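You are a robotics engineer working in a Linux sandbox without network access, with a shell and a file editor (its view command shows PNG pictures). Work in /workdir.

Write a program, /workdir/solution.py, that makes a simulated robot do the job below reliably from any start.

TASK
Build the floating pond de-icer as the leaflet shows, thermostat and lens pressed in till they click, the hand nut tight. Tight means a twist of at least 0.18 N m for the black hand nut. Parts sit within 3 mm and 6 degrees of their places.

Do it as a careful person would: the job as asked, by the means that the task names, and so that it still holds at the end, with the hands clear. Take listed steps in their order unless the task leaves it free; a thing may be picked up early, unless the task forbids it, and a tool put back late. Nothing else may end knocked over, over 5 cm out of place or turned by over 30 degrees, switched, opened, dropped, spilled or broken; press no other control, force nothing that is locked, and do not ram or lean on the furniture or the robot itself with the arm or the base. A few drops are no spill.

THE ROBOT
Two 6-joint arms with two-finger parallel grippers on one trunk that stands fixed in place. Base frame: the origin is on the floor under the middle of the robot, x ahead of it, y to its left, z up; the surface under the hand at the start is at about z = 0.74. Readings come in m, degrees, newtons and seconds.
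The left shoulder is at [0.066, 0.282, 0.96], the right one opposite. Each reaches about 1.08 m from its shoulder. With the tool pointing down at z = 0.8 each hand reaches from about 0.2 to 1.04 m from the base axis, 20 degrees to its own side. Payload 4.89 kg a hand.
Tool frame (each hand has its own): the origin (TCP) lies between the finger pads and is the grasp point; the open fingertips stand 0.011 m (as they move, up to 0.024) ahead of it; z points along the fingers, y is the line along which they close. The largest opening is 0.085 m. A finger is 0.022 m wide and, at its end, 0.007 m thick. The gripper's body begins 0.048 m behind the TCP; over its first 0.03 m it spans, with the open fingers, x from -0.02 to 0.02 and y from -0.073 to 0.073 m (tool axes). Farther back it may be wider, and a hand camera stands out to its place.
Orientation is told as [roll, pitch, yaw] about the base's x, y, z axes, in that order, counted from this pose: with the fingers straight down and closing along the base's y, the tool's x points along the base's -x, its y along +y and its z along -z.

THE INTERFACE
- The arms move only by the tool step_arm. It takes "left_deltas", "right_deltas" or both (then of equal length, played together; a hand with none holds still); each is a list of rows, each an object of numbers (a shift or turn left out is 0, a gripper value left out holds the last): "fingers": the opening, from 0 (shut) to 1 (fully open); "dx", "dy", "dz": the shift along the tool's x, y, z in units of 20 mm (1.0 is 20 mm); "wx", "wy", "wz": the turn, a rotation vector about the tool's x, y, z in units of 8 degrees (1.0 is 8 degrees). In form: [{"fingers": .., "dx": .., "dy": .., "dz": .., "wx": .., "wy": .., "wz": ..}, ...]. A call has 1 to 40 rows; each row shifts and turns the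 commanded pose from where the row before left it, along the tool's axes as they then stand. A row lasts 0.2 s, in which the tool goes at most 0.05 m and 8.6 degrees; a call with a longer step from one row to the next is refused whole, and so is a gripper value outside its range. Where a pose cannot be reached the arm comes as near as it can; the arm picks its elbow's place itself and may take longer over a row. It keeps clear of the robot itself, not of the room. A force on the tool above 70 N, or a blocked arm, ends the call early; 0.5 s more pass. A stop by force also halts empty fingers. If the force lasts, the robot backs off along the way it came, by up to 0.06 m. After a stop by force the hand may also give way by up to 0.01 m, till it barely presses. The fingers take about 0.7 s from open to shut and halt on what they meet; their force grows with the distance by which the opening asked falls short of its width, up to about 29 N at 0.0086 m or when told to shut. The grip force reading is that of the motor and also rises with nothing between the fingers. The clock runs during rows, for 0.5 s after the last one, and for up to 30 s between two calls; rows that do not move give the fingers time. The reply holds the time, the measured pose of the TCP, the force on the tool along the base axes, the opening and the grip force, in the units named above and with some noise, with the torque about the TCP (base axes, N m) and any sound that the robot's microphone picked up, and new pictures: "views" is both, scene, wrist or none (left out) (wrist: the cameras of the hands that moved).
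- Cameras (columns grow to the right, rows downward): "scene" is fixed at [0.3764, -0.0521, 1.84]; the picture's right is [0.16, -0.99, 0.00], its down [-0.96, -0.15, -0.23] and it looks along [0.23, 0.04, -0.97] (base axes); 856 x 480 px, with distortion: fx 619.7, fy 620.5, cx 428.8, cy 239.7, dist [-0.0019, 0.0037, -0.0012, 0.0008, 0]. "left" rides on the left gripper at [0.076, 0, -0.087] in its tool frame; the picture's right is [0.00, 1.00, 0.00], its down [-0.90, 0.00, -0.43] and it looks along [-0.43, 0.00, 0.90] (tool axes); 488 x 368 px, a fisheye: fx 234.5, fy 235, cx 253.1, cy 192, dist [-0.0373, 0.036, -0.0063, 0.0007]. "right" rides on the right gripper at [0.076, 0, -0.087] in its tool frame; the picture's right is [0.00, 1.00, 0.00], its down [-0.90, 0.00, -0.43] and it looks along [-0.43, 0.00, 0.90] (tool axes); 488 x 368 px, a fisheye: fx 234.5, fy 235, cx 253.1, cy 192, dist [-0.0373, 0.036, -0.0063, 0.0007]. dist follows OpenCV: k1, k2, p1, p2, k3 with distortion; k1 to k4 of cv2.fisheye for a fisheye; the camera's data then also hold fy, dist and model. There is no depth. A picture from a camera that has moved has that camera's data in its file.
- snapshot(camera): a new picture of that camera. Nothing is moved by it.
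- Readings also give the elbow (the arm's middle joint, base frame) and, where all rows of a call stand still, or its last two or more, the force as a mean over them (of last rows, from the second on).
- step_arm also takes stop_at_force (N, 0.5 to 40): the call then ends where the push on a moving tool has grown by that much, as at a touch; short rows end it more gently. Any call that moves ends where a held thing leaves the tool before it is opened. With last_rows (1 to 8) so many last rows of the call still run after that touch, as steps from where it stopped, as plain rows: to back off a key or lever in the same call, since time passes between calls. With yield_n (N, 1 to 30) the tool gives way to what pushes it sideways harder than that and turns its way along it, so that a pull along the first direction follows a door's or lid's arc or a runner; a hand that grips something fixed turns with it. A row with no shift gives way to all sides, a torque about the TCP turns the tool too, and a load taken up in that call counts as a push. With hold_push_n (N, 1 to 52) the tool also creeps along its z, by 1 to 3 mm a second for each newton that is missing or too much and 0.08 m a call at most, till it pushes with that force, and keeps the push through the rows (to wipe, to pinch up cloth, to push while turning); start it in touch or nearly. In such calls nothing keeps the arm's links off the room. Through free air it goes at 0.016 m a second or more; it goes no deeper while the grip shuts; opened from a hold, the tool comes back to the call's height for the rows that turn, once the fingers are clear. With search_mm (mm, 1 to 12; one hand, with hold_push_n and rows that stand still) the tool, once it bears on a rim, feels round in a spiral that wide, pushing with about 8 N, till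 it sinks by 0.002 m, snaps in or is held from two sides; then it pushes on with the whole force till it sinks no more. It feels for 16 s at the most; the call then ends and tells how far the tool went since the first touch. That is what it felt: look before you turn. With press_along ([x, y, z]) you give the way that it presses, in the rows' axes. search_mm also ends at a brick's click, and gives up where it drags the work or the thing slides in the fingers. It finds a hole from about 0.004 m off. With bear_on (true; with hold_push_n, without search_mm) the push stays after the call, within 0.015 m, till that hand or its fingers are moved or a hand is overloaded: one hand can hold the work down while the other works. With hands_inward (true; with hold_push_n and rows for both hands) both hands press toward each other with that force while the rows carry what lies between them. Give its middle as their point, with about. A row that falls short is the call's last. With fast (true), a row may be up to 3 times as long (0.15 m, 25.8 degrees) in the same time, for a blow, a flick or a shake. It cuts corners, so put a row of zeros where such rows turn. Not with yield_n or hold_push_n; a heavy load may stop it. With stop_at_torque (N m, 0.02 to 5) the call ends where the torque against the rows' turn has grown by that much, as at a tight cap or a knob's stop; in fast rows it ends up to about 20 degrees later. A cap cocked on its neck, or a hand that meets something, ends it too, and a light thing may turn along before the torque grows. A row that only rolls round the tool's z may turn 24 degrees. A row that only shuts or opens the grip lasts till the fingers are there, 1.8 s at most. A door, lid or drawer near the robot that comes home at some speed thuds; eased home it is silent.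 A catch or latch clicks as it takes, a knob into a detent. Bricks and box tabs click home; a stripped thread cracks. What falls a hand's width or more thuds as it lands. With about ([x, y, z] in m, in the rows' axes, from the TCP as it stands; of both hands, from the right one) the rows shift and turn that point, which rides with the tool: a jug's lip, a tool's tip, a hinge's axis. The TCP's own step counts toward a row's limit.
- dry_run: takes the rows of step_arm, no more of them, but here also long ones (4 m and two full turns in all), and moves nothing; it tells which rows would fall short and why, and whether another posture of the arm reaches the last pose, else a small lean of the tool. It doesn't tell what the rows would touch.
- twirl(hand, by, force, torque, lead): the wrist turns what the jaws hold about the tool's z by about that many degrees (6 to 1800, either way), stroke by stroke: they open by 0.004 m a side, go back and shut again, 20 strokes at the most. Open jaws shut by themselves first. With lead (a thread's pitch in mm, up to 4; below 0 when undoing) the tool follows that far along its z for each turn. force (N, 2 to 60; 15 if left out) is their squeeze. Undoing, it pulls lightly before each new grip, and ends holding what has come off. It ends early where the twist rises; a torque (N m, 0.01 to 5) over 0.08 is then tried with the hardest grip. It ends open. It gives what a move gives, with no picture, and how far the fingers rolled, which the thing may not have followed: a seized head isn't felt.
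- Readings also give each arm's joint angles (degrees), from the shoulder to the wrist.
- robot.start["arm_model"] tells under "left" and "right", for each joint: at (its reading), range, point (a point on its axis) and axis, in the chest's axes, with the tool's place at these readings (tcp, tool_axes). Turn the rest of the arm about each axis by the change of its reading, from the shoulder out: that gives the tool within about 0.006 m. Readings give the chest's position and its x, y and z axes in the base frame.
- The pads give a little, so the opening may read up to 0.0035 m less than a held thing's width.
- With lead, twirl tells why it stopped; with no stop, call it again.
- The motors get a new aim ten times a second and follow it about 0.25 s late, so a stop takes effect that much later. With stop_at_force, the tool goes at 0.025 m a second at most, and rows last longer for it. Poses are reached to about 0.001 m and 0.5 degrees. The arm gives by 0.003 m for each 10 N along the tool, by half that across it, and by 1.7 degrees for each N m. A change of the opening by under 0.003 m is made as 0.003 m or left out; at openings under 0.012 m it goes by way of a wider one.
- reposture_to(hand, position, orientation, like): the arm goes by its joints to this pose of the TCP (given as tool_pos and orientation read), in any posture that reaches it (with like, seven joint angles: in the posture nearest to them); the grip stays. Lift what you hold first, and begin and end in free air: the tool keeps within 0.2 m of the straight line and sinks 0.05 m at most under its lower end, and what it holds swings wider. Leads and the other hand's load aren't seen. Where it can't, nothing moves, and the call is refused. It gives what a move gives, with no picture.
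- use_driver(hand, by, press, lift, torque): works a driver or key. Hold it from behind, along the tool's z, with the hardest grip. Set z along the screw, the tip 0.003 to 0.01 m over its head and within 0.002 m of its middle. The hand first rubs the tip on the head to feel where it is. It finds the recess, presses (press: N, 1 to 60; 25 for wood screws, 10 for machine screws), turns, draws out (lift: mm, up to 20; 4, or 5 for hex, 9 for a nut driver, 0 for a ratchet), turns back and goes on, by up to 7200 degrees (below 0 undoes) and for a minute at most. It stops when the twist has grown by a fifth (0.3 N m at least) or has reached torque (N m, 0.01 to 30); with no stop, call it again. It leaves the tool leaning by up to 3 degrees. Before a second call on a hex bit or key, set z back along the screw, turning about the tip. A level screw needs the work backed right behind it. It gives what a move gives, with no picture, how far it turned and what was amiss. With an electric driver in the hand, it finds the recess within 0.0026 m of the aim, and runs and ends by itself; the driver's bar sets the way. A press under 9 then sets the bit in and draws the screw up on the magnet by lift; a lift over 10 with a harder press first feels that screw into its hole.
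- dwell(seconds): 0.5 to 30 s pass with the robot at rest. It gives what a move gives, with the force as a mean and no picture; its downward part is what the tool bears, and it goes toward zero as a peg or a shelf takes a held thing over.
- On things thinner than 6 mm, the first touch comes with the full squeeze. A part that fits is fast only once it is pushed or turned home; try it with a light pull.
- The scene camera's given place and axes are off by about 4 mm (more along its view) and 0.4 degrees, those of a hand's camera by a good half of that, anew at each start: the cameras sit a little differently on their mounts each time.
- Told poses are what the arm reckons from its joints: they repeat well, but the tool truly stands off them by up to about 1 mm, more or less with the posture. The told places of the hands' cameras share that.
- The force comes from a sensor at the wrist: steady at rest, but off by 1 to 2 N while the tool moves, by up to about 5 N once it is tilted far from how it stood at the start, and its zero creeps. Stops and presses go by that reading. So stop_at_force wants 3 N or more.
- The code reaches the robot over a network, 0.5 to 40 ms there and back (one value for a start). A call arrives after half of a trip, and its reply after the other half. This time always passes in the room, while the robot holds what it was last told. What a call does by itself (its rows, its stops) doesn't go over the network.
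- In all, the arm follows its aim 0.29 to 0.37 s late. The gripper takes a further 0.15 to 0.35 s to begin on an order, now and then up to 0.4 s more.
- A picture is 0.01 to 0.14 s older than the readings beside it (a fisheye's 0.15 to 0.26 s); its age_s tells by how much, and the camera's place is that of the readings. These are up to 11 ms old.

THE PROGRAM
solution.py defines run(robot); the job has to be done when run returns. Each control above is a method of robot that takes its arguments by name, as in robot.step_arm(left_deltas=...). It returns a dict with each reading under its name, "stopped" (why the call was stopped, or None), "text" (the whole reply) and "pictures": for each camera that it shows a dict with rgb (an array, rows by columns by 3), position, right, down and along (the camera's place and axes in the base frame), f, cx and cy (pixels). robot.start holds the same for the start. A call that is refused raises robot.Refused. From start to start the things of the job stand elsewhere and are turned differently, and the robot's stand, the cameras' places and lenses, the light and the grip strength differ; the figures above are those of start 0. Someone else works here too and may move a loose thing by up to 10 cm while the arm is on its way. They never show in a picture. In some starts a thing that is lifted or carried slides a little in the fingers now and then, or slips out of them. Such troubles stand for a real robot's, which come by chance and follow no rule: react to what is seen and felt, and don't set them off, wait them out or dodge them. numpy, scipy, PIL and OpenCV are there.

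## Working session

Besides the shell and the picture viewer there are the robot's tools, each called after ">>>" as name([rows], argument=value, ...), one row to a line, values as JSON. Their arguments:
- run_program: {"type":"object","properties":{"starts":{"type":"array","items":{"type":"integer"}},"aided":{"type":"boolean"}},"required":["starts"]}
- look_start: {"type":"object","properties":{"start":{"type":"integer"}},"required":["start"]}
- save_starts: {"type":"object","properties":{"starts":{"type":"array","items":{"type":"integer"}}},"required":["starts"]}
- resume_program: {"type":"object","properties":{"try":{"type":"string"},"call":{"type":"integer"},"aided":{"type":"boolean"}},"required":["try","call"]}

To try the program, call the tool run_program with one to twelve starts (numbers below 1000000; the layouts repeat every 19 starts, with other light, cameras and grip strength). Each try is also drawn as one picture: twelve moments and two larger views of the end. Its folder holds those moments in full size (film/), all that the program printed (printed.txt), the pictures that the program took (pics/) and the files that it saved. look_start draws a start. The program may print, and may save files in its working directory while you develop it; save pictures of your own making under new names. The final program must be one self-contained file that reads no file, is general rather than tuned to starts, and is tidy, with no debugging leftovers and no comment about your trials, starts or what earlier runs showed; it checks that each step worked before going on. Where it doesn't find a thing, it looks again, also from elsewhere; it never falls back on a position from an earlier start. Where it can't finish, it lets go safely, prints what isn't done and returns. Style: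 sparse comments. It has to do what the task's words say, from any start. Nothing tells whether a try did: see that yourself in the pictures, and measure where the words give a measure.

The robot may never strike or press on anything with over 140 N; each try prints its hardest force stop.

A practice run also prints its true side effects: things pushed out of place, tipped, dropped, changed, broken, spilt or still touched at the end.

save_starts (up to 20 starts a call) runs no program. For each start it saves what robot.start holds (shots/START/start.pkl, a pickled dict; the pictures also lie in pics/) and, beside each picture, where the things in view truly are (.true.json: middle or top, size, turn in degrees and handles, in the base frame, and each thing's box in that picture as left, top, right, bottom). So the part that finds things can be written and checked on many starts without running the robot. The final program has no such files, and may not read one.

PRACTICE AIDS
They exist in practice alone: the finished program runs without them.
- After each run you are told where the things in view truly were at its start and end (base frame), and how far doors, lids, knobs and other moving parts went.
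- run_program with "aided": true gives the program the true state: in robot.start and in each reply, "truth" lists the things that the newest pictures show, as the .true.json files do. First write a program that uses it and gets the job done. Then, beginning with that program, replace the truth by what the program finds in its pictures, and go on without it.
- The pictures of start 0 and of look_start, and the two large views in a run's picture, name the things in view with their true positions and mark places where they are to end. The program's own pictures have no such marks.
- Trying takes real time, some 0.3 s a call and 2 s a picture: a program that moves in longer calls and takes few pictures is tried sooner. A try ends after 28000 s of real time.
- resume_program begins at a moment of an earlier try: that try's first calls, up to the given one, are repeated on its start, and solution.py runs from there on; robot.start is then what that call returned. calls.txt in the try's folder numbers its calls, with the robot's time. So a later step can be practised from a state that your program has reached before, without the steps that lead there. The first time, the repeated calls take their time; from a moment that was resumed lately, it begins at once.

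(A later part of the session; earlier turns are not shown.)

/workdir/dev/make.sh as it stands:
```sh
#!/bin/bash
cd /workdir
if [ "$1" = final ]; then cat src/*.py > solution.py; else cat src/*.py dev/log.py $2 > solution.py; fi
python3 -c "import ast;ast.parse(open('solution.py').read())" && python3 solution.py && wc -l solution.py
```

```bash
cd /workdir && sed -n 1431,1911p solution.py
```

```text
# ---------------------------------------------------------------- the job

# the part that a part is aimed at, and the heights over its seat (mm) at which the aim is checked
STATIONS = {
    'element': ('guard', (97, 14)), 'thermostat': ('element', (16,)), 'float': ('element', ()),
    'cover': ('element', (38, 16)), 'nut': ('cover', (20,)), 'lens': ('cover', (12,)),
}
# how high over its seat (mm) a part stops when it has found its way in, and how much higher it may read
ENTRIES = {
    'element': (0, 4.5), 'thermostat': (0, 4.5), 'float': (0, 8),
    'cover': (0, 4.5), 'nut': (7.5, 3), 'lens': (0, 4.5),
}
HOPS = [(0, 0)] * 2 + [(r * math.cos(a), r * math.sin(a)) for r, count in ((1.0, 4), (2.0, 8))
                       for a in np.arange(count) * 2 * np.pi / count]
WORK_TOP, LIFT = 0.105, 0.045
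NUT_PITCH, NUT_TWIST = 1.25 * MM, 0.28


class Job(Handler):
    def __init__(self, robot):
        super().__init__(robot)
        self.refused, self.hand = robot.Refused, self.arms[1]
        self.undone, self.setbacks, self.first_looks = list(ORDER), collections.Counter(), {}

    def build(self):
        self.attempt(self.survey, ORDER)
        self.attempt(self.set_out)
        for name in ORDER:
            self.attempt(self.install, name)
            self.undone.remove(name)

    def attempt(self, step, *arguments):
        for count in range(16):
            try:
                if count:
                    self.recover()
                return step(*arguments)
            except (Setback, self.refused) as setback:
                print(f'Trying again: {setback}.')
                self.setbacks[type(setback)] += 1
                if self.setbacks[Blocked] > 2 or self.setbacks[Missing] > 2:
                    raise Unfinished(setback) from setback
                if isinstance(setback, Blocked):
                    self.arms[0].wall -= 0.02
        raise Unfinished('a step keeps failing')

    def leave(self):
        """Puts down what is still held and takes the hands away."""
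        for _ in range(3):
            try:
                self.recover()
                for arm in self.arms:
                    self.park(arm)
                return
            except (Setback, Unfinished, self.refused) as trouble:
                print(f'Clearing away: {trouble}.')

    def install(self, name):
        if name == 'guard':
            return self.settle_in()
        if name not in self.bench.built:
            self.mount(name)
        if name in PLUGS:
            self.click(name)
        elif name == 'float':
            self.centre_float()
        elif name == 'nut':
            self.fasten()

    def set_out(self):
        """Puts the guard where both hands work on it with ease."""
        arm = self.locate('guard')
        if not arm.calibrated:
            self.bench.places['guard'] = self.calibrate(arm, self.bench.places['guard'])
        if not self.relocate(arm, 'guard'):
            self.make_room('guard')
            raise Setback('the guard was hemmed in')

    def settle_in(self):
        bench = self.bench
        self.locate('guard')
        for arm in self.arms:
            if not arm.calibrated:
                bench.places['guard'] = self.calibrate(arm, bench.places['guard'])
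        bench.work = bench.places.pop('guard')
        bench.built.append('guard')

    # ------------------------------------------------------------ seeing the work and the held part

    def fit_work(self, arm, view, part, fit, **options):
        """Fits a mounted part in this view and updates the work's pose. Returns whether it fitted."""
        bench = self.bench
        bodies = bench.bodies(part) + ([(SHAPES[arm.load], arm.held())] if arm.load else [])
        pose, match = fit(view, part, bench.seat(part), bodies, **options)
        if match > MATCH:
            bench.work = pose @ inv(SEATS[part])
        return match > MATCH

    def facing(self, arm, point):
        """The tool at this point, pointing down and in line with the work."""
        tool = tool_at(point, heading(self.bench.work[:3, 0]))
        return tool if abs(arm.posture(tool).roll) < 150 else tool @ turn('z', 180)

    def find_work(self, arm, part):
        """Looks at the work past the empty hand, following it if it has moved. Returns the view."""
        bench = self.bench
        for _ in range(3):
            self.travel(arm, arm.within(self.facing(arm, bench.work[:3, 3] + (0, 0, 0.16)) @ shift(-0.05)), 0.06)
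            view = arm.look()
            if self.fit_work(arm, view, part, fit_turned, favour=0.04):
                return view
            rim = 'float' if 'float' in bench.built else 'guard'
            pose, _ = search([view], SHAPES[rim], poses_round(bench.seat(rim), bench.work, x=(111, 3), y=(111, 3)))
            bench.work = pose @ inv(SEATS[rim])
        raise Setback('the work is not where it was')

    def fit_hold(self, arm, view):
        """Refines how the part sits in the fingers; one that has slid far has to be gripped anew."""
        name, pose = arm.load, arm.held()
        frame = arm.pose @ shift(z=tip_reach(arm.opening) - 6 * MM)
        if name in PLUGS:
            outline = Outline(view, name, pose)
            loose, rating = outline.climb(pose, frame, [0, 0.5, 1.5, 0, 0, 0])
            sunk = pose[2, 3] - loose[2, 3]
            pose = loose if sunk > 1.8 * MM else raised(loose, sunk)
            firm = rating > 0.75 * outline.full and abs(frame[2, 3] - 6 * MM - loose[2, 3]) < 4.5 * MM
        else:
            shape, free = SHAPES[name], name != 'float'
            pose, _ = search([view], shape, poses_round(pose, frame, x=(3, 1), y=(free, 1), rz=(17.5 * free, 2.5)))
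            pose, _ = refine([view], shape, pose, frame, [2, free, 0, 0, 0, 3 * free])
            loose, match = refine([view], shape, pose, frame, [3, 1, 5, 2, 3, 3 * free], reaches=(5, 4, 3, 2, 1.5))
            down, up = (2.5, 2.0) if name == 'nut' else (4.5, 6.0)
            firm = (match > 0.42 and -down < (loose[2, 3] - pose[2, 3]) / MM < up
                    and angle_between(loose[:3, 2], pose[:3, 2]) < 5)
        if not firm:
            raise Setback(f'the {name} has slid in the fingers')
        arm.grasp = arm.grasp._replace(hold=inv(arm.pose) @ pose)

    # ------------------------------------------------------------ getting at a part

    def fetch(self, name):
        """Takes a part in the grasp that mounts it. Returns the arm."""
        for _ in range(6):
            try:
                arm = self.locate(name)
            except Missing:
                self.move_work()
                arm = self.locate(name)
            pose = self.bench.places[name]
            if upright(pose) and (grasp := self.mounting_grasp(arm, name, pose)):
                self.pick(arm, name, grasp)
                return arm
            if not self.relocate(arm, name):
                self.make_room(name)
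        raise Setback(f'the {name} cannot be taken upright')

    def inspect(self, name):
        """Looks at the work before a part is fetched, and takes that part off if it has fallen on it."""
        arm, *bare = self.first_looks.get(name, [self.hand])
        if bare and name in FALLEN:
            self.salvage(name)
        views, point = [self.find_work(arm, STATIONS[name][0])], None
        if not bare:
            self.first_looks[name] = arm, views[0], self.bench.work
        elif name == 'nut':
            point = nut_on_work(views[0], self.bench.work, *bare)
        elif name in PLUGS:
            for side in (0.05, -0.1):
                arm.move(arm.within(arm.aim @ shift(y=side)))
                views.append(arm.look())
            point = plug_on_work(name, views, self.bench.work)
        if point is not None:
            self.retrieve(arm, name, point)

    def salvage(self, name):
        """Sets a big part back on the table if it has fallen over or on the work."""
        bench = self.bench
        self.find_work(self.hand, next(part for part in bench.built[::-1] if part not in SMALLS))
        pose = bench.places.get(name, bench.work)
        for _ in range(3):
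            place, arm = placed(*pose[:2, 3], 0.05), self.arm_for(pose)
            pose, rating = fit_fallen(self.look_round(arm, place), name, place)
            if not fallen(name, pose) or apart(pose, place) < 0.06:
                break
        if rating < 1.1:
            return
        bench.places.pop(name, None)
        for arm in (arm, self.other(arm)) if fallen(name, pose) else ():
            for grasp, goal in self.rightings(arm, name, pose):
                bench.places[name] = pose
                self.pick(arm, name, grasp)
                return self.put(arm, goal)
        bench.places[name] = placed(*pose[:2, 3])

    def pinch(self, arm, point, opening):
        """The tool pose that gets the fingers lowest round a point on the work."""
        tops = np.vstack([apply(self.bench.seat(name), SHAPES[name].cloud(0.004)) for name in self.bench.built])
        boxes = [box for width in np.linspace(0.016, opening, 4) for box in gripper_shape(width).boxes]
        rated = []
        for yaw, offset in itertools.product(range(-180, 180, 15), np.arange(-10, 11, 2.5) * MM):
            tool = tool_at(point + (0, 0, tip_reach(0.016) - 0.006), yaw) @ shift(offset)
            points = apply(inv(tool), tops)
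            lift = max(high[2] - points[((points > low) & (points < high))[:, :2].all(1), 2].min(initial=high[2])
                       for low, high in boxes)
            cost = lift + 0.4 * abs(offset) + 1e-5 * abs(arm.posture(tool).roll) + (not arm.reaches(tool))
            rated.append((cost, raised(tool, lift)))
        return min(rated, key=lambda entry: entry[0])[1]

    def retrieve(self, arm, name, point):
        """Pinches a small part that lies on the work, however it lies, and puts it on the table."""
        opening = GRIPS[name][4] * MM
        tool = self.pinch(arm, point, opening)
        arm.move(at_least(tool, 0.16), opening=opening)
        if arm.feel(tool, 4, 0.002):
            arm.move(raised(arm.aim, 0.003))
        arm.grip(0)
        if arm.opening > 0.0125:
            pose = raised(shift(*arm.pose[:3, 3]), SMALLS[name].length / 2 - tip_reach(arm.opening))
            arm.load, arm.grasp = name, Grasp(inv(arm.pose) @ pose, arm.opening, opening)
            self.bench.places.pop(name, None)
        else:
            arm.grip(opening)
        self.recover()

    def make_room(self, name):
        """Moves the nearest neighbour away from a part that no hand gets at."""
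        bench = self.bench
        gaps = [(apart(pose, bench.places[name]) - radius_of(other), other) for other, pose in bench.things(name)]
        for gap, other in sorted(gaps):
            if gap < radius_of(name) + 0.1:
                if other in bench.built:
                    return self.move_work()
                if self.relocate(self.locate(other), other):
                    return
        raise Unfinished(f'the {name} is out of reach')

    def way_for_work(self):
        """A clear shift that takes the lifted work to another free spot."""
        bench = self.bench
        cloud = apply(raised(bench.work, LIFT), BULKS['guard'].cloud())
        for spot in bench.free_spots('work', (0.56, 0), 0.1):
            way = np.r_[spot - bench.work[:2, 3], 0]
            if (np.linalg.norm(way) > 0.12 and spot[0] < 0.72 and abs(spot[1]) < 0.21
                    and all(bench.clear(cloud + t * way, 0.004, 'work') for t in np.linspace(0.1, 1, 10))):
                return shift(*way)
        raise Unfinished('there is no room to move the work')

    def move_work(self):
        """Lifts the work by its stud, or by its nut, away from what lies against or under it."""
        arm, bench = self.hand, self.bench
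        self.find_work(arm, next(name for name in KEYED[::-1] if name in bench.built))
        height, opening = (0.117, 0.05) if 'nut' in bench.built else (0.112, 0.03)
        tool, way = self.facing(arm, bench.work[:3, 3] + (0, 0, height)), self.way_for_work()
        arm.move(at_least(tool, 0.16), opening=opening)
        if arm.feel(tool, 5, 0.004):
            raise Setback('the hand met something on its way to the stud')
        arm.grip(0)
        try:
            arm.move(raised(tool, LIFT), raised(way @ tool, LIFT), speed=0.015)
        finally:
            bench.work = shift(*(arm.pose - tool)[:2, 3]) @ bench.work
            arm.feel(raised(arm.aim, tool[2, 3] - arm.aim[2, 3] - 0.004), 4.5)
            arm.grip(opening)
        arm.move(at_least(arm.aim, 0.16), speed=0.015)
        if bench.built[-1] == 'float':
            self.centre_float()

    # ------------------------------------------------------------ putting a part on

    def aim_at_seat(self, arm, offset=(0, 0)):
        """The tool pose that seats the held part."""
        seat = self.bench.seat(arm.load) @ shift(*np.multiply(offset, MM))
        if arm.load not in KEYED:
            seat = seat @ turn('z', split(self.facing(arm, seat[:3, 3]))[1] - split(arm.grasp.tool(seat))[1])
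        return arm.grasp.tool(seat)

    def over_seat(self, arm):
        """The same, but so high that the part passes over the work even if it slides."""
        bottom = SEATS[arm.load][2, 3] + BULKS[arm.load].cloud()[:, 2].min()
        return raised(self.aim_at_seat(arm), WORK_TOP + (SAG if arm.load in ('element', 'float') else 0.012) - bottom)

    def gap(self, arm):
        """How high the held part stands over its seat."""
        if not arm.holds():
            raise Setback(f'the {arm.load} has left the fingers')
        return arm.held()[2, 3] - self.bench.seat(arm.load)[2, 3]

    def bring(self, arm):
        """Carries the held part low to the side of the work, and checks the grip before it goes over it."""
        work, radius = self.bench.work[:2, 3], radius_of(arm.load)
        way = arm.held()[:2, 3] - work
        wish = work + way / np.linalg.norm(way) * (radius_of('float') + radius + 0.05)
        pose = self.aim_at_seat(arm) @ arm.grasp.hold
        if (goal := self.on_table(arm, self.bench.free_spots(arm.load, wish, radius + 0.02)[:30], pose)) is not None:
            self.carry(arm, goal)
            self.fit_hold(arm, arm.look())

    def line_up(self, arm, part):
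        """Takes the held part over its seat, by way of a place from which the camera sees past it."""
        aside = shift(-0.075 * (radius_of(arm.load) > 0.03), 1.7 * arm.grasp.hold[1, 3] * (arm.load == 'float'))
        self.travel(arm, arm.within(self.over_seat(arm) @ aside))
        view = arm.look()
        self.fit_hold(arm, view)
        if not self.fit_work(arm, view, part, fit_level, twist=5):
            raise Setback('the work has moved')
        arm.move(self.over_seat(arm), speed=0.02)

    def lower(self, arm, end, slack, beyond):
        """Feels the held part down to a height over its seat (mm), aiming anew and aside where it catches."""
        entering = arm.load in PLUGS and end == 0
        for offset in HOPS:
            view = arm.look()
            self.fit_hold(arm, view)
            if arm.load not in ('float', 'cover'):
                self.fit_work(arm, view, STATIONS[arm.load][0], fit_level, span=2, twist=2.5 * (arm.load == 'element'))
            goal = self.aim_at_seat(arm, offset)
            arm.move(raised(goal, self.gap(arm)), speed=0.01)
            arm.feel(raised(goal, (end - beyond) * MM), 4.5, 0.001 if entering else 0.002)
            for force in (10, 16) if entering else ():
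                if self.gap(arm) > 3 * MM:
                    arm.feel(raised(arm.aim, -0.016), force, 0.001)
            if self.gap(arm) < (end + slack) * MM:
                return
            arm.move(raised(arm.aim, 0.004), speed=0.01)
        raise Setback(f'the {arm.load} does not go down')

    def mount(self, name):
        part, heights = STATIONS[name]
        self.inspect(name)
        arm = self.hand = self.fetch(name)
        self.bring(arm)
        self.line_up(arm, part)
        arm.heard = ''
        for height in heights:
            self.lower(arm, height, 2.5, 0)
        self.lower(arm, *ENTRIES[name], 6)
        self.release(arm)

    def release(self, arm):
        self.bench.built.append(arm.load)
        arm.grip(arm.grasp.width + (0.008 if arm.load == 'float' else 0.014))
        arm.load = None
        arm.move(at_least(arm.aim, 0.16), speed=0.015)

    def astray(self, name):
        """Takes a part that is not at its seat for a loose one again."""
        self.bench.built.remove(name)
        self.bench.places[name] = placed(*self.bench.seat(name)[:2, 3])
        return Setback(f'the {name} is not at its seat')

    # ------------------------------------------------------------ making it fast

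    def centre_float(self):
        """Measures how the float lies on the guard and shifts it till it is centred."""
        arm, bench = self.hand, self.bench
        for _ in range(4):
            view = self.find_work(arm, 'element')
            seat = bench.seat('float')
            pose, match = fit_level(view, 'float', seat, bench.bodies('float'), 8)
            if match < MATCH:
                raise self.astray('float')
            if apart(pose, seat) < 1.8 * MM:
                return
            error = pose[:3, 3] - seat[:3, 3]
            tool = self.facing(arm, pose[:3, 3]) @ shift(0, -arm.grasp.hold[1, 3], -arm.grasp.hold[2, 3])
            arm.move(at_least(tool, 0.16), opening=0.056)
            if arm.feel(tool, 5, 0.004):
                raise Setback('the hand met something on its way to the float')
            arm.grip(0)
            tool = shift(*-error) @ arm.aim
            arm.move(raised(arm.aim, 0.004), raised(tool, 0.004), speed=0.005)
            arm.feel(raised(tool, -0.01), 4.5)
            arm.grip(0.053)
            arm.move(at_least(arm.aim, 0.16), speed=0.015)
        raise Setback('the float does not stay centred')

    def touch(self, arm, point):
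        """Brings the shut fingertips down on a point. Returns the tool's pose for that point."""
        goal = self.facing(arm, point + (0, 0, tip_reach(0)))
        arm.move(at_least(goal, 0.16), opening=0)
        arm.move(raised(goal, 0.014), speed=0.015)
        arm.feel(raised(goal, -0.008), 5, 0.001)
        return goal

    def click(self, name):
        """Presses a plug home with the shut fingertips."""
        arm, bench = self.hand, self.bench
        view = self.find_work(arm, STATIONS[name][0])
        top = raised(bench.seat(name), SMALLS[name].length / 2)
        if shows_at(view, SMALLS[name].paints[0], top, 0.004) < 0.6:
            raise self.astray(name)
        goal = self.touch(arm, top[:3, 3])
        for force, step in ((18, 0.001), (28, 0.001), (40, 0.001), (40, 0.003)):
            arm.feel(raised(arm.aim, -0.026), force, step)
            if 'snap' in arm.heard:
                break
        gap = arm.pose[2, 3] - goal[2, 3]
        arm.move(at_least(goal, 0.16), speed=0.015)
        if abs(gap) > 2.5 * MM:
            raise Setback(f'the {name} is not home')
        if 'snap' not in arm.heard:
            print(f'The {name} is down and has had the full push, but no click was heard.')

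    def nut_rise(self, arm):
        """Feels how high the nut stands over the cover's hub."""
        self.find_work(arm, 'cover')
        goal = self.touch(arm, self.bench.work[:3, 3] + (0, 0, WORK_TOP))
        rise = arm.pose[2, 3] - goal[2, 3]
        arm.move(at_least(goal, 0.16), speed=0.015)
        if rise < -2.5 * MM:
            raise self.astray('nut')
        return rise

    def nut_tool(self, arm, rise, roll):
        """The tool pose on the nut, with the wrist at this roll."""
        tool = tool_at(self.bench.seat('nut')[:3, 3] + (0, 0, rise + 21 * MM), 0)
        return tool @ turn('z', arm.posture(tool).roll - roll)

    def reach_nut(self, arm, rise, roll):
        arm.move(at_least(self.nut_tool(arm, rise, roll), 0.16), opening=0.044)
        if arm.feel(self.nut_tool(arm, rise, roll), 5, 0.003):
            raise Setback('the hand met something on its way to the nut')

    def stroke(self, arm, rise, roll, degrees, rate, torque):
        """One turn of the nut with the wrist. Returns whether the twist ended it."""
        arm.spin(self.nut_tool(arm, rise, roll))
        arm.grip(0)
        if abs(arm.opening - 0.033) > 0.004:
            arm.grip(0.05)
            raise Setback('the nut is not in the grip')
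        pressed = raised(arm.aim, -2 * MM)
        arm.play([pressed])
        angles = np.arange(rate, degrees + 0.1, rate)
        stopped = arm.play([pressed @ turn('z', a) for a in angles], stop_at_torque=torque)
        arm.grip(0.044)
        return bool(stopped) and 'torque' in stopped

    def run_down(self, arm, rise):
        self.reach_nut(arm, rise, 150)
        for left in np.arange(rise, -1.5 * MM, -NUT_PITCH * 300 / 360):
            if self.stroke(arm, max(left, 0.0), 150, 300, 15, 0.1):
                break
        arm.move(at_least(arm.aim, 0.16), speed=0.015)

    def resting_pose(self, helper):
        """Shut fingertips on the float, leaning away from the nut."""
        rest = tool_at(self.bench.work[:3, 3] + (0, helper.sign * 0.07, 0.069), -helper.sign * 90, -45)
        return rest @ shift(-0.011, 0, -tip_reach(0))

    def tighten(self, arm):
        """One hand holds the work down by the float while the other turns the nut. Returns whether it is tight."""
        if not self.other(arm).reaches(self.resting_pose(self.other(arm))):
            arm = self.other(arm)
        self.find_work(arm, 'cover')
        helper = self.other(arm)
        rest = self.resting_pose(helper)
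        helper.move(raised(rest, 0.1), raised(rest, 0.015), opening=0)
        if not helper.feel(raised(rest, -0.008), 4, 0.002):
            raise Setback('the float is not under the helping hand')
        helper.play([raised(helper.aim, -k * MM) for k in (2, 4, 6, 8)])
        self.reach_nut(arm, 0, 30)
        tight = any(self.stroke(arm, 0, 30, 60, 1.5, NUT_TWIST) for _ in range(8))
        arm.move(at_least(arm.aim, 0.16), speed=0.015)
        helper.move(raised(rest, 0.1), speed=0.01)
        return tight

    def fasten(self):
        arm = self.hand
        if (rise := self.nut_rise(arm)) > 1 * MM:
            self.run_down(arm, rise)
        if not self.tighten(arm) or self.nut_rise(arm) > 2 * MM:
            raise Setback('the nut is not tight on the cover')


def run(robot):
    job = Job(robot)
    try:
        job.build()
    except Exception as trouble:
        print(f'Not done: {", ".join(job.undone)} ({trouble}).')
    job.leave()
```

```bash
cd /workdir && cat dev/mkres.py; echo ------; cat dev/h_res.py | cut -c1-200; echo ------; for r in 043 045 046 048 049 050 051; do d=$(ls -d runs/${r}_*); echo "== $d"; head -c 600 $d/printed.txt; done
```

```text
import pickle,glob,base64,sys
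S=[]
for f in sorted(glob.glob('/workdir/runs/030_*/state.pkl')):
    for n,s in pickle.load(open(f,'rb')).items(): S.append(s)
open('/workdir/dev/h_res.py','w').write('''
import base64,os
STATES=pickle.loads(base64.b64decode(%r))
RECOVER=%s
'''%(base64.b64encode(pickle.dumps(S)),sys.argv[1])+r'''
def init(self,robot):
    JOB.append(self)
    s=min(STATES,key=lambda s:abs(s['clock']-robot.start['clock'])); STATE['clock']=robot.start['clock']
    self.arms=[Arm.__new__(Arm) for _ in range(2)]
    for a,d in zip(self.arms,s['arms']):
        a.__dict__.update(d,robot=robot); a.grasp=a.grasp and Grasp(*a.grasp)
    self.bench=Bench(); self.bench.__dict__.update(s['bench'])
    self.refused,self.hand,self.undone=robot.Refused,self.arms[s['hand']],s['undone']
    self.setbacks=collections.Counter(); self.first_looks={self.hand.load:(self.hand,None,self.bench.work)}
Job.__init__=init
def build(self):
    arm=self.hand; name=arm.load; rng=np.random.default_rng(int.from_bytes(os.urandom(4),'big'))
    aside = shift(-0.075, 1.7 * arm.grasp.hold[1, 3] * (arm.load == 'float'))
    a,b,c=raised(arm.aim,self.over_seat(arm)[2,3]-arm.aim[2,3]),arm.within(self.over_seat(arm)@aside),self.over_seat(arm)
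    way=[p for p in arm.path(a,b,0.005)+arm.path(b,c,0.005) if apart(p@arm.grasp.hold,self.bench.work)<radius_of(name)+0.06]
    p=shift(*rng.normal(0,0.004,2))@way[rng.integers(len(way))]
    self.travel(arm,p)
    arm.grip(0.085); arm.grip(0.085)
    arm.move(raised(arm.aim,0.05))
    w=self.bench.work; load,arm.load=arm.load,None; back=arm.aim; mid=(w+p@arm.grasp.hold)[:3,3]/2; mid[2]=TABLE
    for x,y,yaw in ((0.03,0,0),(0.03,0.05,-70),(0.03,-0.05,70),(0.17,0,0))[:1 if RECOVER else 4]:
        arm.move(arm.within(tool_at(mid+(x,y,0.2),yaw))); v=arm.look()
        t=STATE['truth'].get(name)
        say(f'  v{v.index} dropped',tr(name),tr('guard'))
    if t: builtins.print('DROPPED',name,'from',np.round(apply(inv(w),(p@arm.grasp.hold)[:3,3])*1000),'to',np.round(apply(inv(w),t['centre'])*1000),'tilt',t['tilt'])
    if RECOVER:
        arm.move(back); arm.load=load; self.recover()
        self.attempt(self.install,name); builtins.print('INSTALLED',name)
Job.build=build
if not RECOVER: Job.leave=lambda s:None
''')
------

import base64,os
STATES=pickle.loads(base64.b64decode(b'gASVqJIAAAAAAABdlCh9lCiMAW6USz2MBWNsb2NrlEdAYXAAAAAAAIwEYXJtc5RdlCh9lCiMBHNpZGWUjARsZWZ0lIwEc2lnbpRLAYwIc2hvdWxkZXKUjBZudW1weS5fY29yZS5tdWx0aWFycmF5lIwMX3JlY29uc
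RECOVER=True

def init(self,robot):
    JOB.append(self)
    s=min(STATES,key=lambda s:abs(s['clock']-robot.start['clock'])); STATE['clock']=robot.start['clock']
    self.arms=[Arm.__new__(Arm) for _ in range(2)]
    for a,d in zip(self.arms,s['arms']):
        a.__dict__.update(d,robot=robot); a.grasp=a.grasp and Grasp(*a.grasp)
    self.bench=Bench(); self.bench.__dict__.update(s['bench'])
    self.refused,self.hand,self.undone=robot.Refused,self.arms[s['hand']],s['undone']
    self.setbacks=collections.Counter(); self.first_looks={self.hand.load:(self.hand,None,self.bench.work)}
Job.__init__=init
def build(self):
    arm=self.hand; name=arm.load; rng=np.random.default_rng(int.from_bytes(os.urandom(4),'big'))
    aside = shift(-0.075, 1.7 * arm.grasp.hold[1, 3] * (arm.load == 'float'))
    a,b,c=raised(arm.aim,self.over_seat(arm)[2,3]-arm.aim[2,3]),arm.within(self.over_seat(arm)@aside),self.over_seat(arm)
    way=[p for p in arm.path(a,b,0.005)+arm.path(b,c,0.005) if apart(p@arm.grasp.hold,self.bench.work)<radius_of(name)+0.06]
    p=shift(*rng.normal(0,0.004,2))@way[rng.integers(len(way))]
    self.travel(arm,p)
    arm.grip(0.085); arm.grip(0.085)
    arm.move(raised(arm.aim,0.05))
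    w=self.bench.work; load,arm.load=arm.load,None; back=arm.aim; mid=(w+p@arm.grasp.hold)[:3,3]/2; mid[2]=TABLE
    for x,y,yaw in ((0.03,0,0),(0.03,0.05,-70),(0.03,-0.05,70),(0.17,0,0))[:1 if RECOVER else 4]:
        arm.move(arm.within(tool_at(mid+(x,y,0.2),yaw))); v=arm.look()
        t=STATE['truth'].get(name)
        say(f'  v{v.index} dropped',tr(name),tr('guard'))
    if t: builtins.print('DROPPED',name,'from',np.round(apply(inv(w),(p@arm.grasp.hold)[:3,3])*1000),'to',np.round(apply(inv(w),t['centre'])*1000),'tilt',t['tilt'])
    if RECOVER:
        arm.move(back); arm.load=load; self.recover()
        self.attempt(self.install,name); builtins.print('INSTALLED',name)
Job.build=build
if not RECOVER: Job.leave=lambda s:None
------
== runs/043_start138
DROPPED element from [ 51. -32. 130.] to [ 146. -137.   15.] tilt 142
INSTALLED element
END 343 s, cpu 45 calls 70 views 21
== runs/045_start138
DROPPED float from [ 79.  -9. 130.] to [100. -12.  59.] tilt 30
INSTALLED float
END 454 s, cpu 16 calls 58 views 16
== runs/046_start138
DROPPED element from [ 57. -23. 130.] to [163. -67.  44.] tilt 106
INSTALLED element
END 313 s, cpu 45 calls 67 views 21
== runs/048_start139
DROPPED element from [ 37.   4. 130.] to [113. -12.  34.] tilt 0
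INSTALLED element
END 268 s, cpu 28 calls 50 views 16
== runs/049_start139
DROPPED element from [ 55.  -6. 130.] to [ 234. -135.   34.] tilt 0
251 Trying again: the element has slid in the fingers.
343 Trying again: the element has slid in the fingers.
INSTALLED element
END 463 s, cpu 76 calls 119 views 40
== runs/050_start139
DROPPED float from [ 70. -15. 130.] to [60. 26. 67.] tilt 39
INSTALLED float
END 516 s, cpu 19 calls 58 views 16
== runs/051_start139
DROPPED cover from [ 76.   3. 117.] to [154.  10.   8.] tilt 0
INSTALLED cover
END 558 s, cpu 19 calls 49 views 15
```

```bash
cd /workdir && dev/make.sh log dev/h_res.py
```

```text
2053 solution.py
```

>>> resume_program(try="030_start138", call=141, aided=true)

```text
start 138: the program ran to its end; ended at 456 s after 58 calls; force stops 0; side effects: none; picture: runs/053_start138/film.png
truly, at the start (base frame, m): slotted heater guard middle [0.781, -0.042, 0.79], turned -101.0 degrees; heating element middle [0.558, -0.194, 0.774], turned -1.0 degrees; ring float middle [0.688, 0.184, 0.759], turned 10.0 degrees; teal cover middle [0.752, -0.243, 0.748], turned 126.0 degrees; red thermostat middle [0.668, -0.412, 0.748], turned 59.0 degrees; black hand nut middle [0.512, -0.319, 0.749], turned -114.0 degrees; amber lens middle [0.765, 0.351, 0.748], turned 66.0 degrees
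truly, at the end (base frame, m): slotted heater guard middle [0.612, -0.04, 0.79], turned -89.0 degrees; heating element middle [0.611, -0.04, 0.784], turned -88.0 degrees; ring float middle [0.612, -0.04, 0.79], turned -21.0 degrees; teal cover middle [0.752, -0.243, 0.748], turned 126.0 degrees; red thermostat middle [0.58, -0.041, 0.769], turned -112.0 degrees; black hand nut middle [0.512, -0.319, 0.749], turned -114.0 degrees; amber lens middle [0.765, 0.351, 0.748], turned 66.0 degrees
DROPPED float from [ 77.  23. 130.] to [91. 35. 58.] tilt 30
INSTALLED float
END 456 s, cpu 19 calls 58 views 16
```

>>> resume_program(try="030_start138", call=61, aided=true)

```text
start 138: the program ran to its end; ended at 279 s after 61 calls; force stops 0; side effects: none; picture: runs/054_start138/film.png
truly, at the start (base frame, m): slotted heater guard middle [0.781, -0.042, 0.79], turned -101.0 degrees; heating element middle [0.558, -0.194, 0.774], turned -1.0 degrees; ring float middle [0.688, 0.184, 0.759], turned 10.0 degrees; teal cover middle [0.752, -0.243, 0.748], turned 126.0 degrees; red thermostat middle [0.668, -0.412, 0.748], turned 59.0 degrees; black hand nut middle [0.512, -0.319, 0.749], turned -114.0 degrees; amber lens middle [0.765, 0.351, 0.748], turned 66.0 degrees
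truly, at the end (base frame, m): slotted heater guard middle [0.585, -0.039, 0.79], turned -91.0 degrees; heating element middle [0.586, -0.039, 0.784], turned -91.0 degrees; ring float middle [0.688, 0.184, 0.759], turned 10.0 degrees; teal cover middle [0.752, -0.243, 0.748], turned 126.0 degrees; red thermostat middle [0.668, -0.412, 0.748], turned 59.0 degrees; black hand nut middle [0.512, -0.319, 0.749], turned -114.0 degrees; amber lens middle [0.765, 0.351, 0.748], turned 66.0 degrees
DROPPED element from [ 37.  -2. 130.] to [100. -16.  51.] tilt 22
INSTALLED element
END 279 s, cpu 28 calls 61 views 18
```

>>> resume_program(try="030_start138", call=61, aided=true)

```text
start 138: the program ran to its end; ended at 276 s after 61 calls; force stops 0; side effects: none; picture: runs/055_start138/film.png
truly, at the start (base frame, m): slotted heater guard middle [0.781, -0.042, 0.79], turned -101.0 degrees; heating element middle [0.558, -0.194, 0.774], turned -1.0 degrees; ring float middle [0.688, 0.184, 0.759], turned 10.0 degrees; teal cover middle [0.752, -0.243, 0.748], turned 126.0 degrees; red thermostat middle [0.668, -0.412, 0.748], turned 59.0 degrees; black hand nut middle [0.512, -0.319, 0.749], turned -114.0 degrees; amber lens middle [0.765, 0.351, 0.748], turned 66.0 degrees
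truly, at the end (base frame, m): slotted heater guard middle [0.587, -0.039, 0.79], turned -88.0 degrees; heating element middle [0.587, -0.039, 0.784], turned -88.0 degrees; ring float middle [0.688, 0.184, 0.759], turned 10.0 degrees; teal cover middle [0.752, -0.243, 0.748], turned 126.0 degrees; red thermostat middle [0.668, -0.412, 0.748], turned 59.0 degrees; black hand nut middle [0.512, -0.319, 0.749], turned -114.0 degrees; amber lens middle [0.765, 0.351, 0.748], turned 66.0 degrees
DROPPED element from [ 48.  -1. 130.] to [98.  5. 52.] tilt 22
INSTALLED element
END 276 s, cpu 24 calls 61 views 18
```

>>> resume_program(try="030_start138", call=175, aided=true)

```text
start 138: the program ran to its end; ended at 482 s after 46 calls; force stops 0; side effects: none; picture: runs/056_start138/film.png
truly, at the start (base frame, m): slotted heater guard middle [0.781, -0.042, 0.79], turned -101.0 degrees; heating element middle [0.558, -0.194, 0.774], turned -1.0 degrees; ring float middle [0.688, 0.184, 0.759], turned 10.0 degrees; teal cover middle [0.752, -0.243, 0.748], turned 126.0 degrees; red thermostat middle [0.668, -0.412, 0.748], turned 59.0 degrees; black hand nut middle [0.512, -0.319, 0.749], turned -114.0 degrees; amber lens middle [0.765, 0.351, 0.748], turned 66.0 degrees
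truly, at the end (base frame, m): slotted heater guard middle [0.613, -0.038, 0.79], turned -89.0 degrees; heating element middle [0.614, -0.038, 0.784], turned -88.0 degrees; ring float middle [0.613, -0.037, 0.79], turned 12.0 degrees; teal cover middle [0.614, -0.039, 0.817], turned -85.0 degrees; red thermostat middle [0.583, -0.04, 0.769], turned -112.0 degrees; black hand nut middle [0.512, -0.319, 0.749], turned -114.0 degrees; amber lens middle [0.765, 0.351, 0.748], turned 66.0 degrees
DROPPED cover from [ 81. -64. 117.] to [ 105. -105.    8.] tilt 0
INSTALLED cover
END 482 s, cpu 17 calls 46 views 15
```

```bash
cd /workdir && cp dev/final_v29.py solution.py && cmp solution.py runs/052_start141/solution.py && echo restored
```

```text
restored
```

View /workdir/runs/052_start146/film.png

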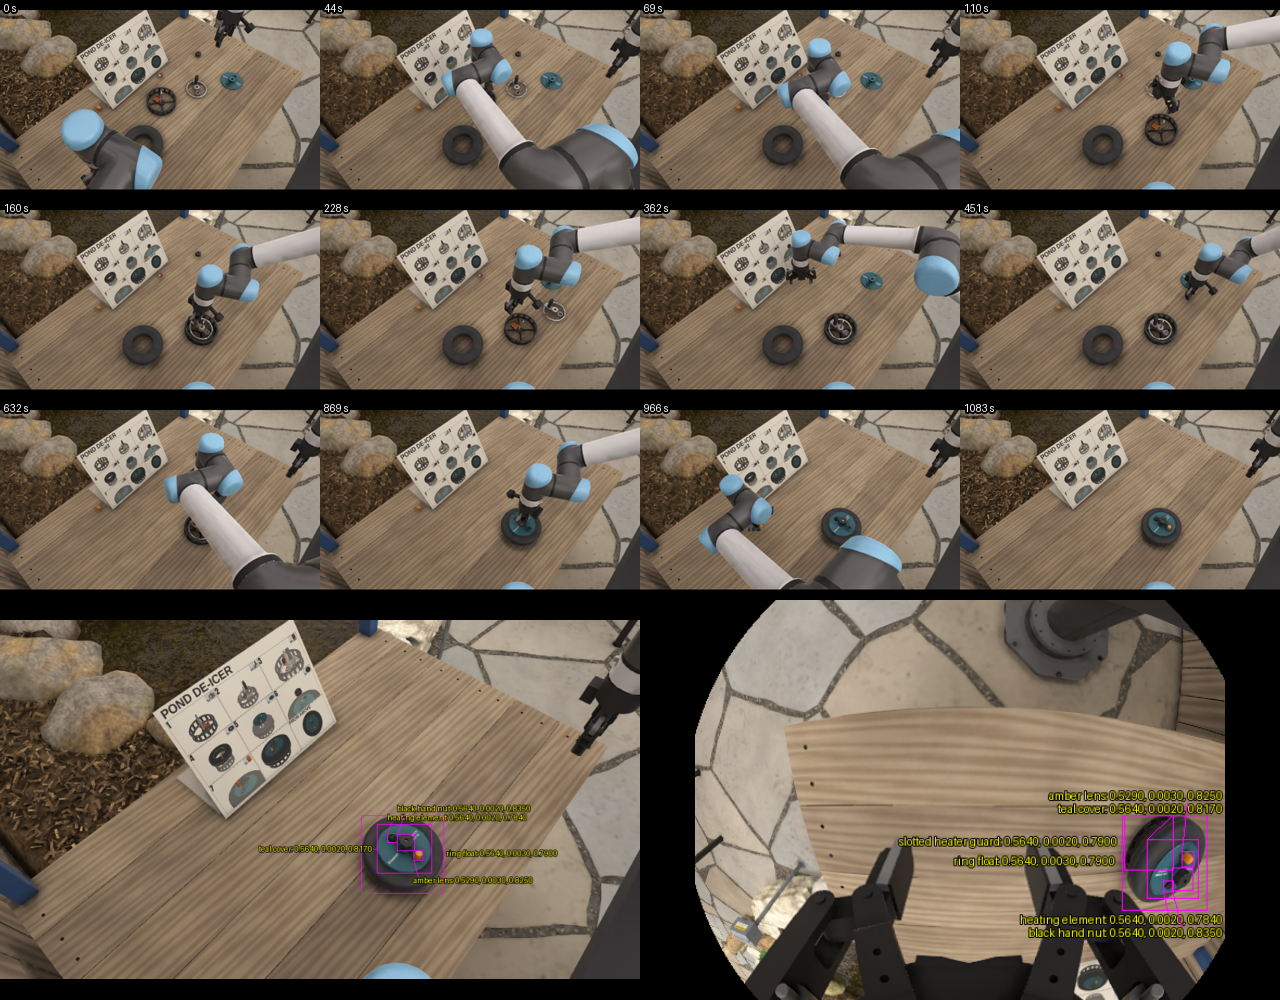

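```bash
cd /workdir && cmp solution.py runs/052_start152/solution.py && echo "final file = tested file"; cat runs/052_start*/printed.txt | sed 's/the [a-z]* has/a part has/' | sort | uniq -c; grep -l "slipped out\|slid in" runs/052_start*/printed.txt | wc -l
```

```text
final file = tested file
      1 Trying again: a part has moved.
      8 Trying again: a part has slid in the fingers.
     10 Trying again: a part has slipped out of the fingers.
6
```

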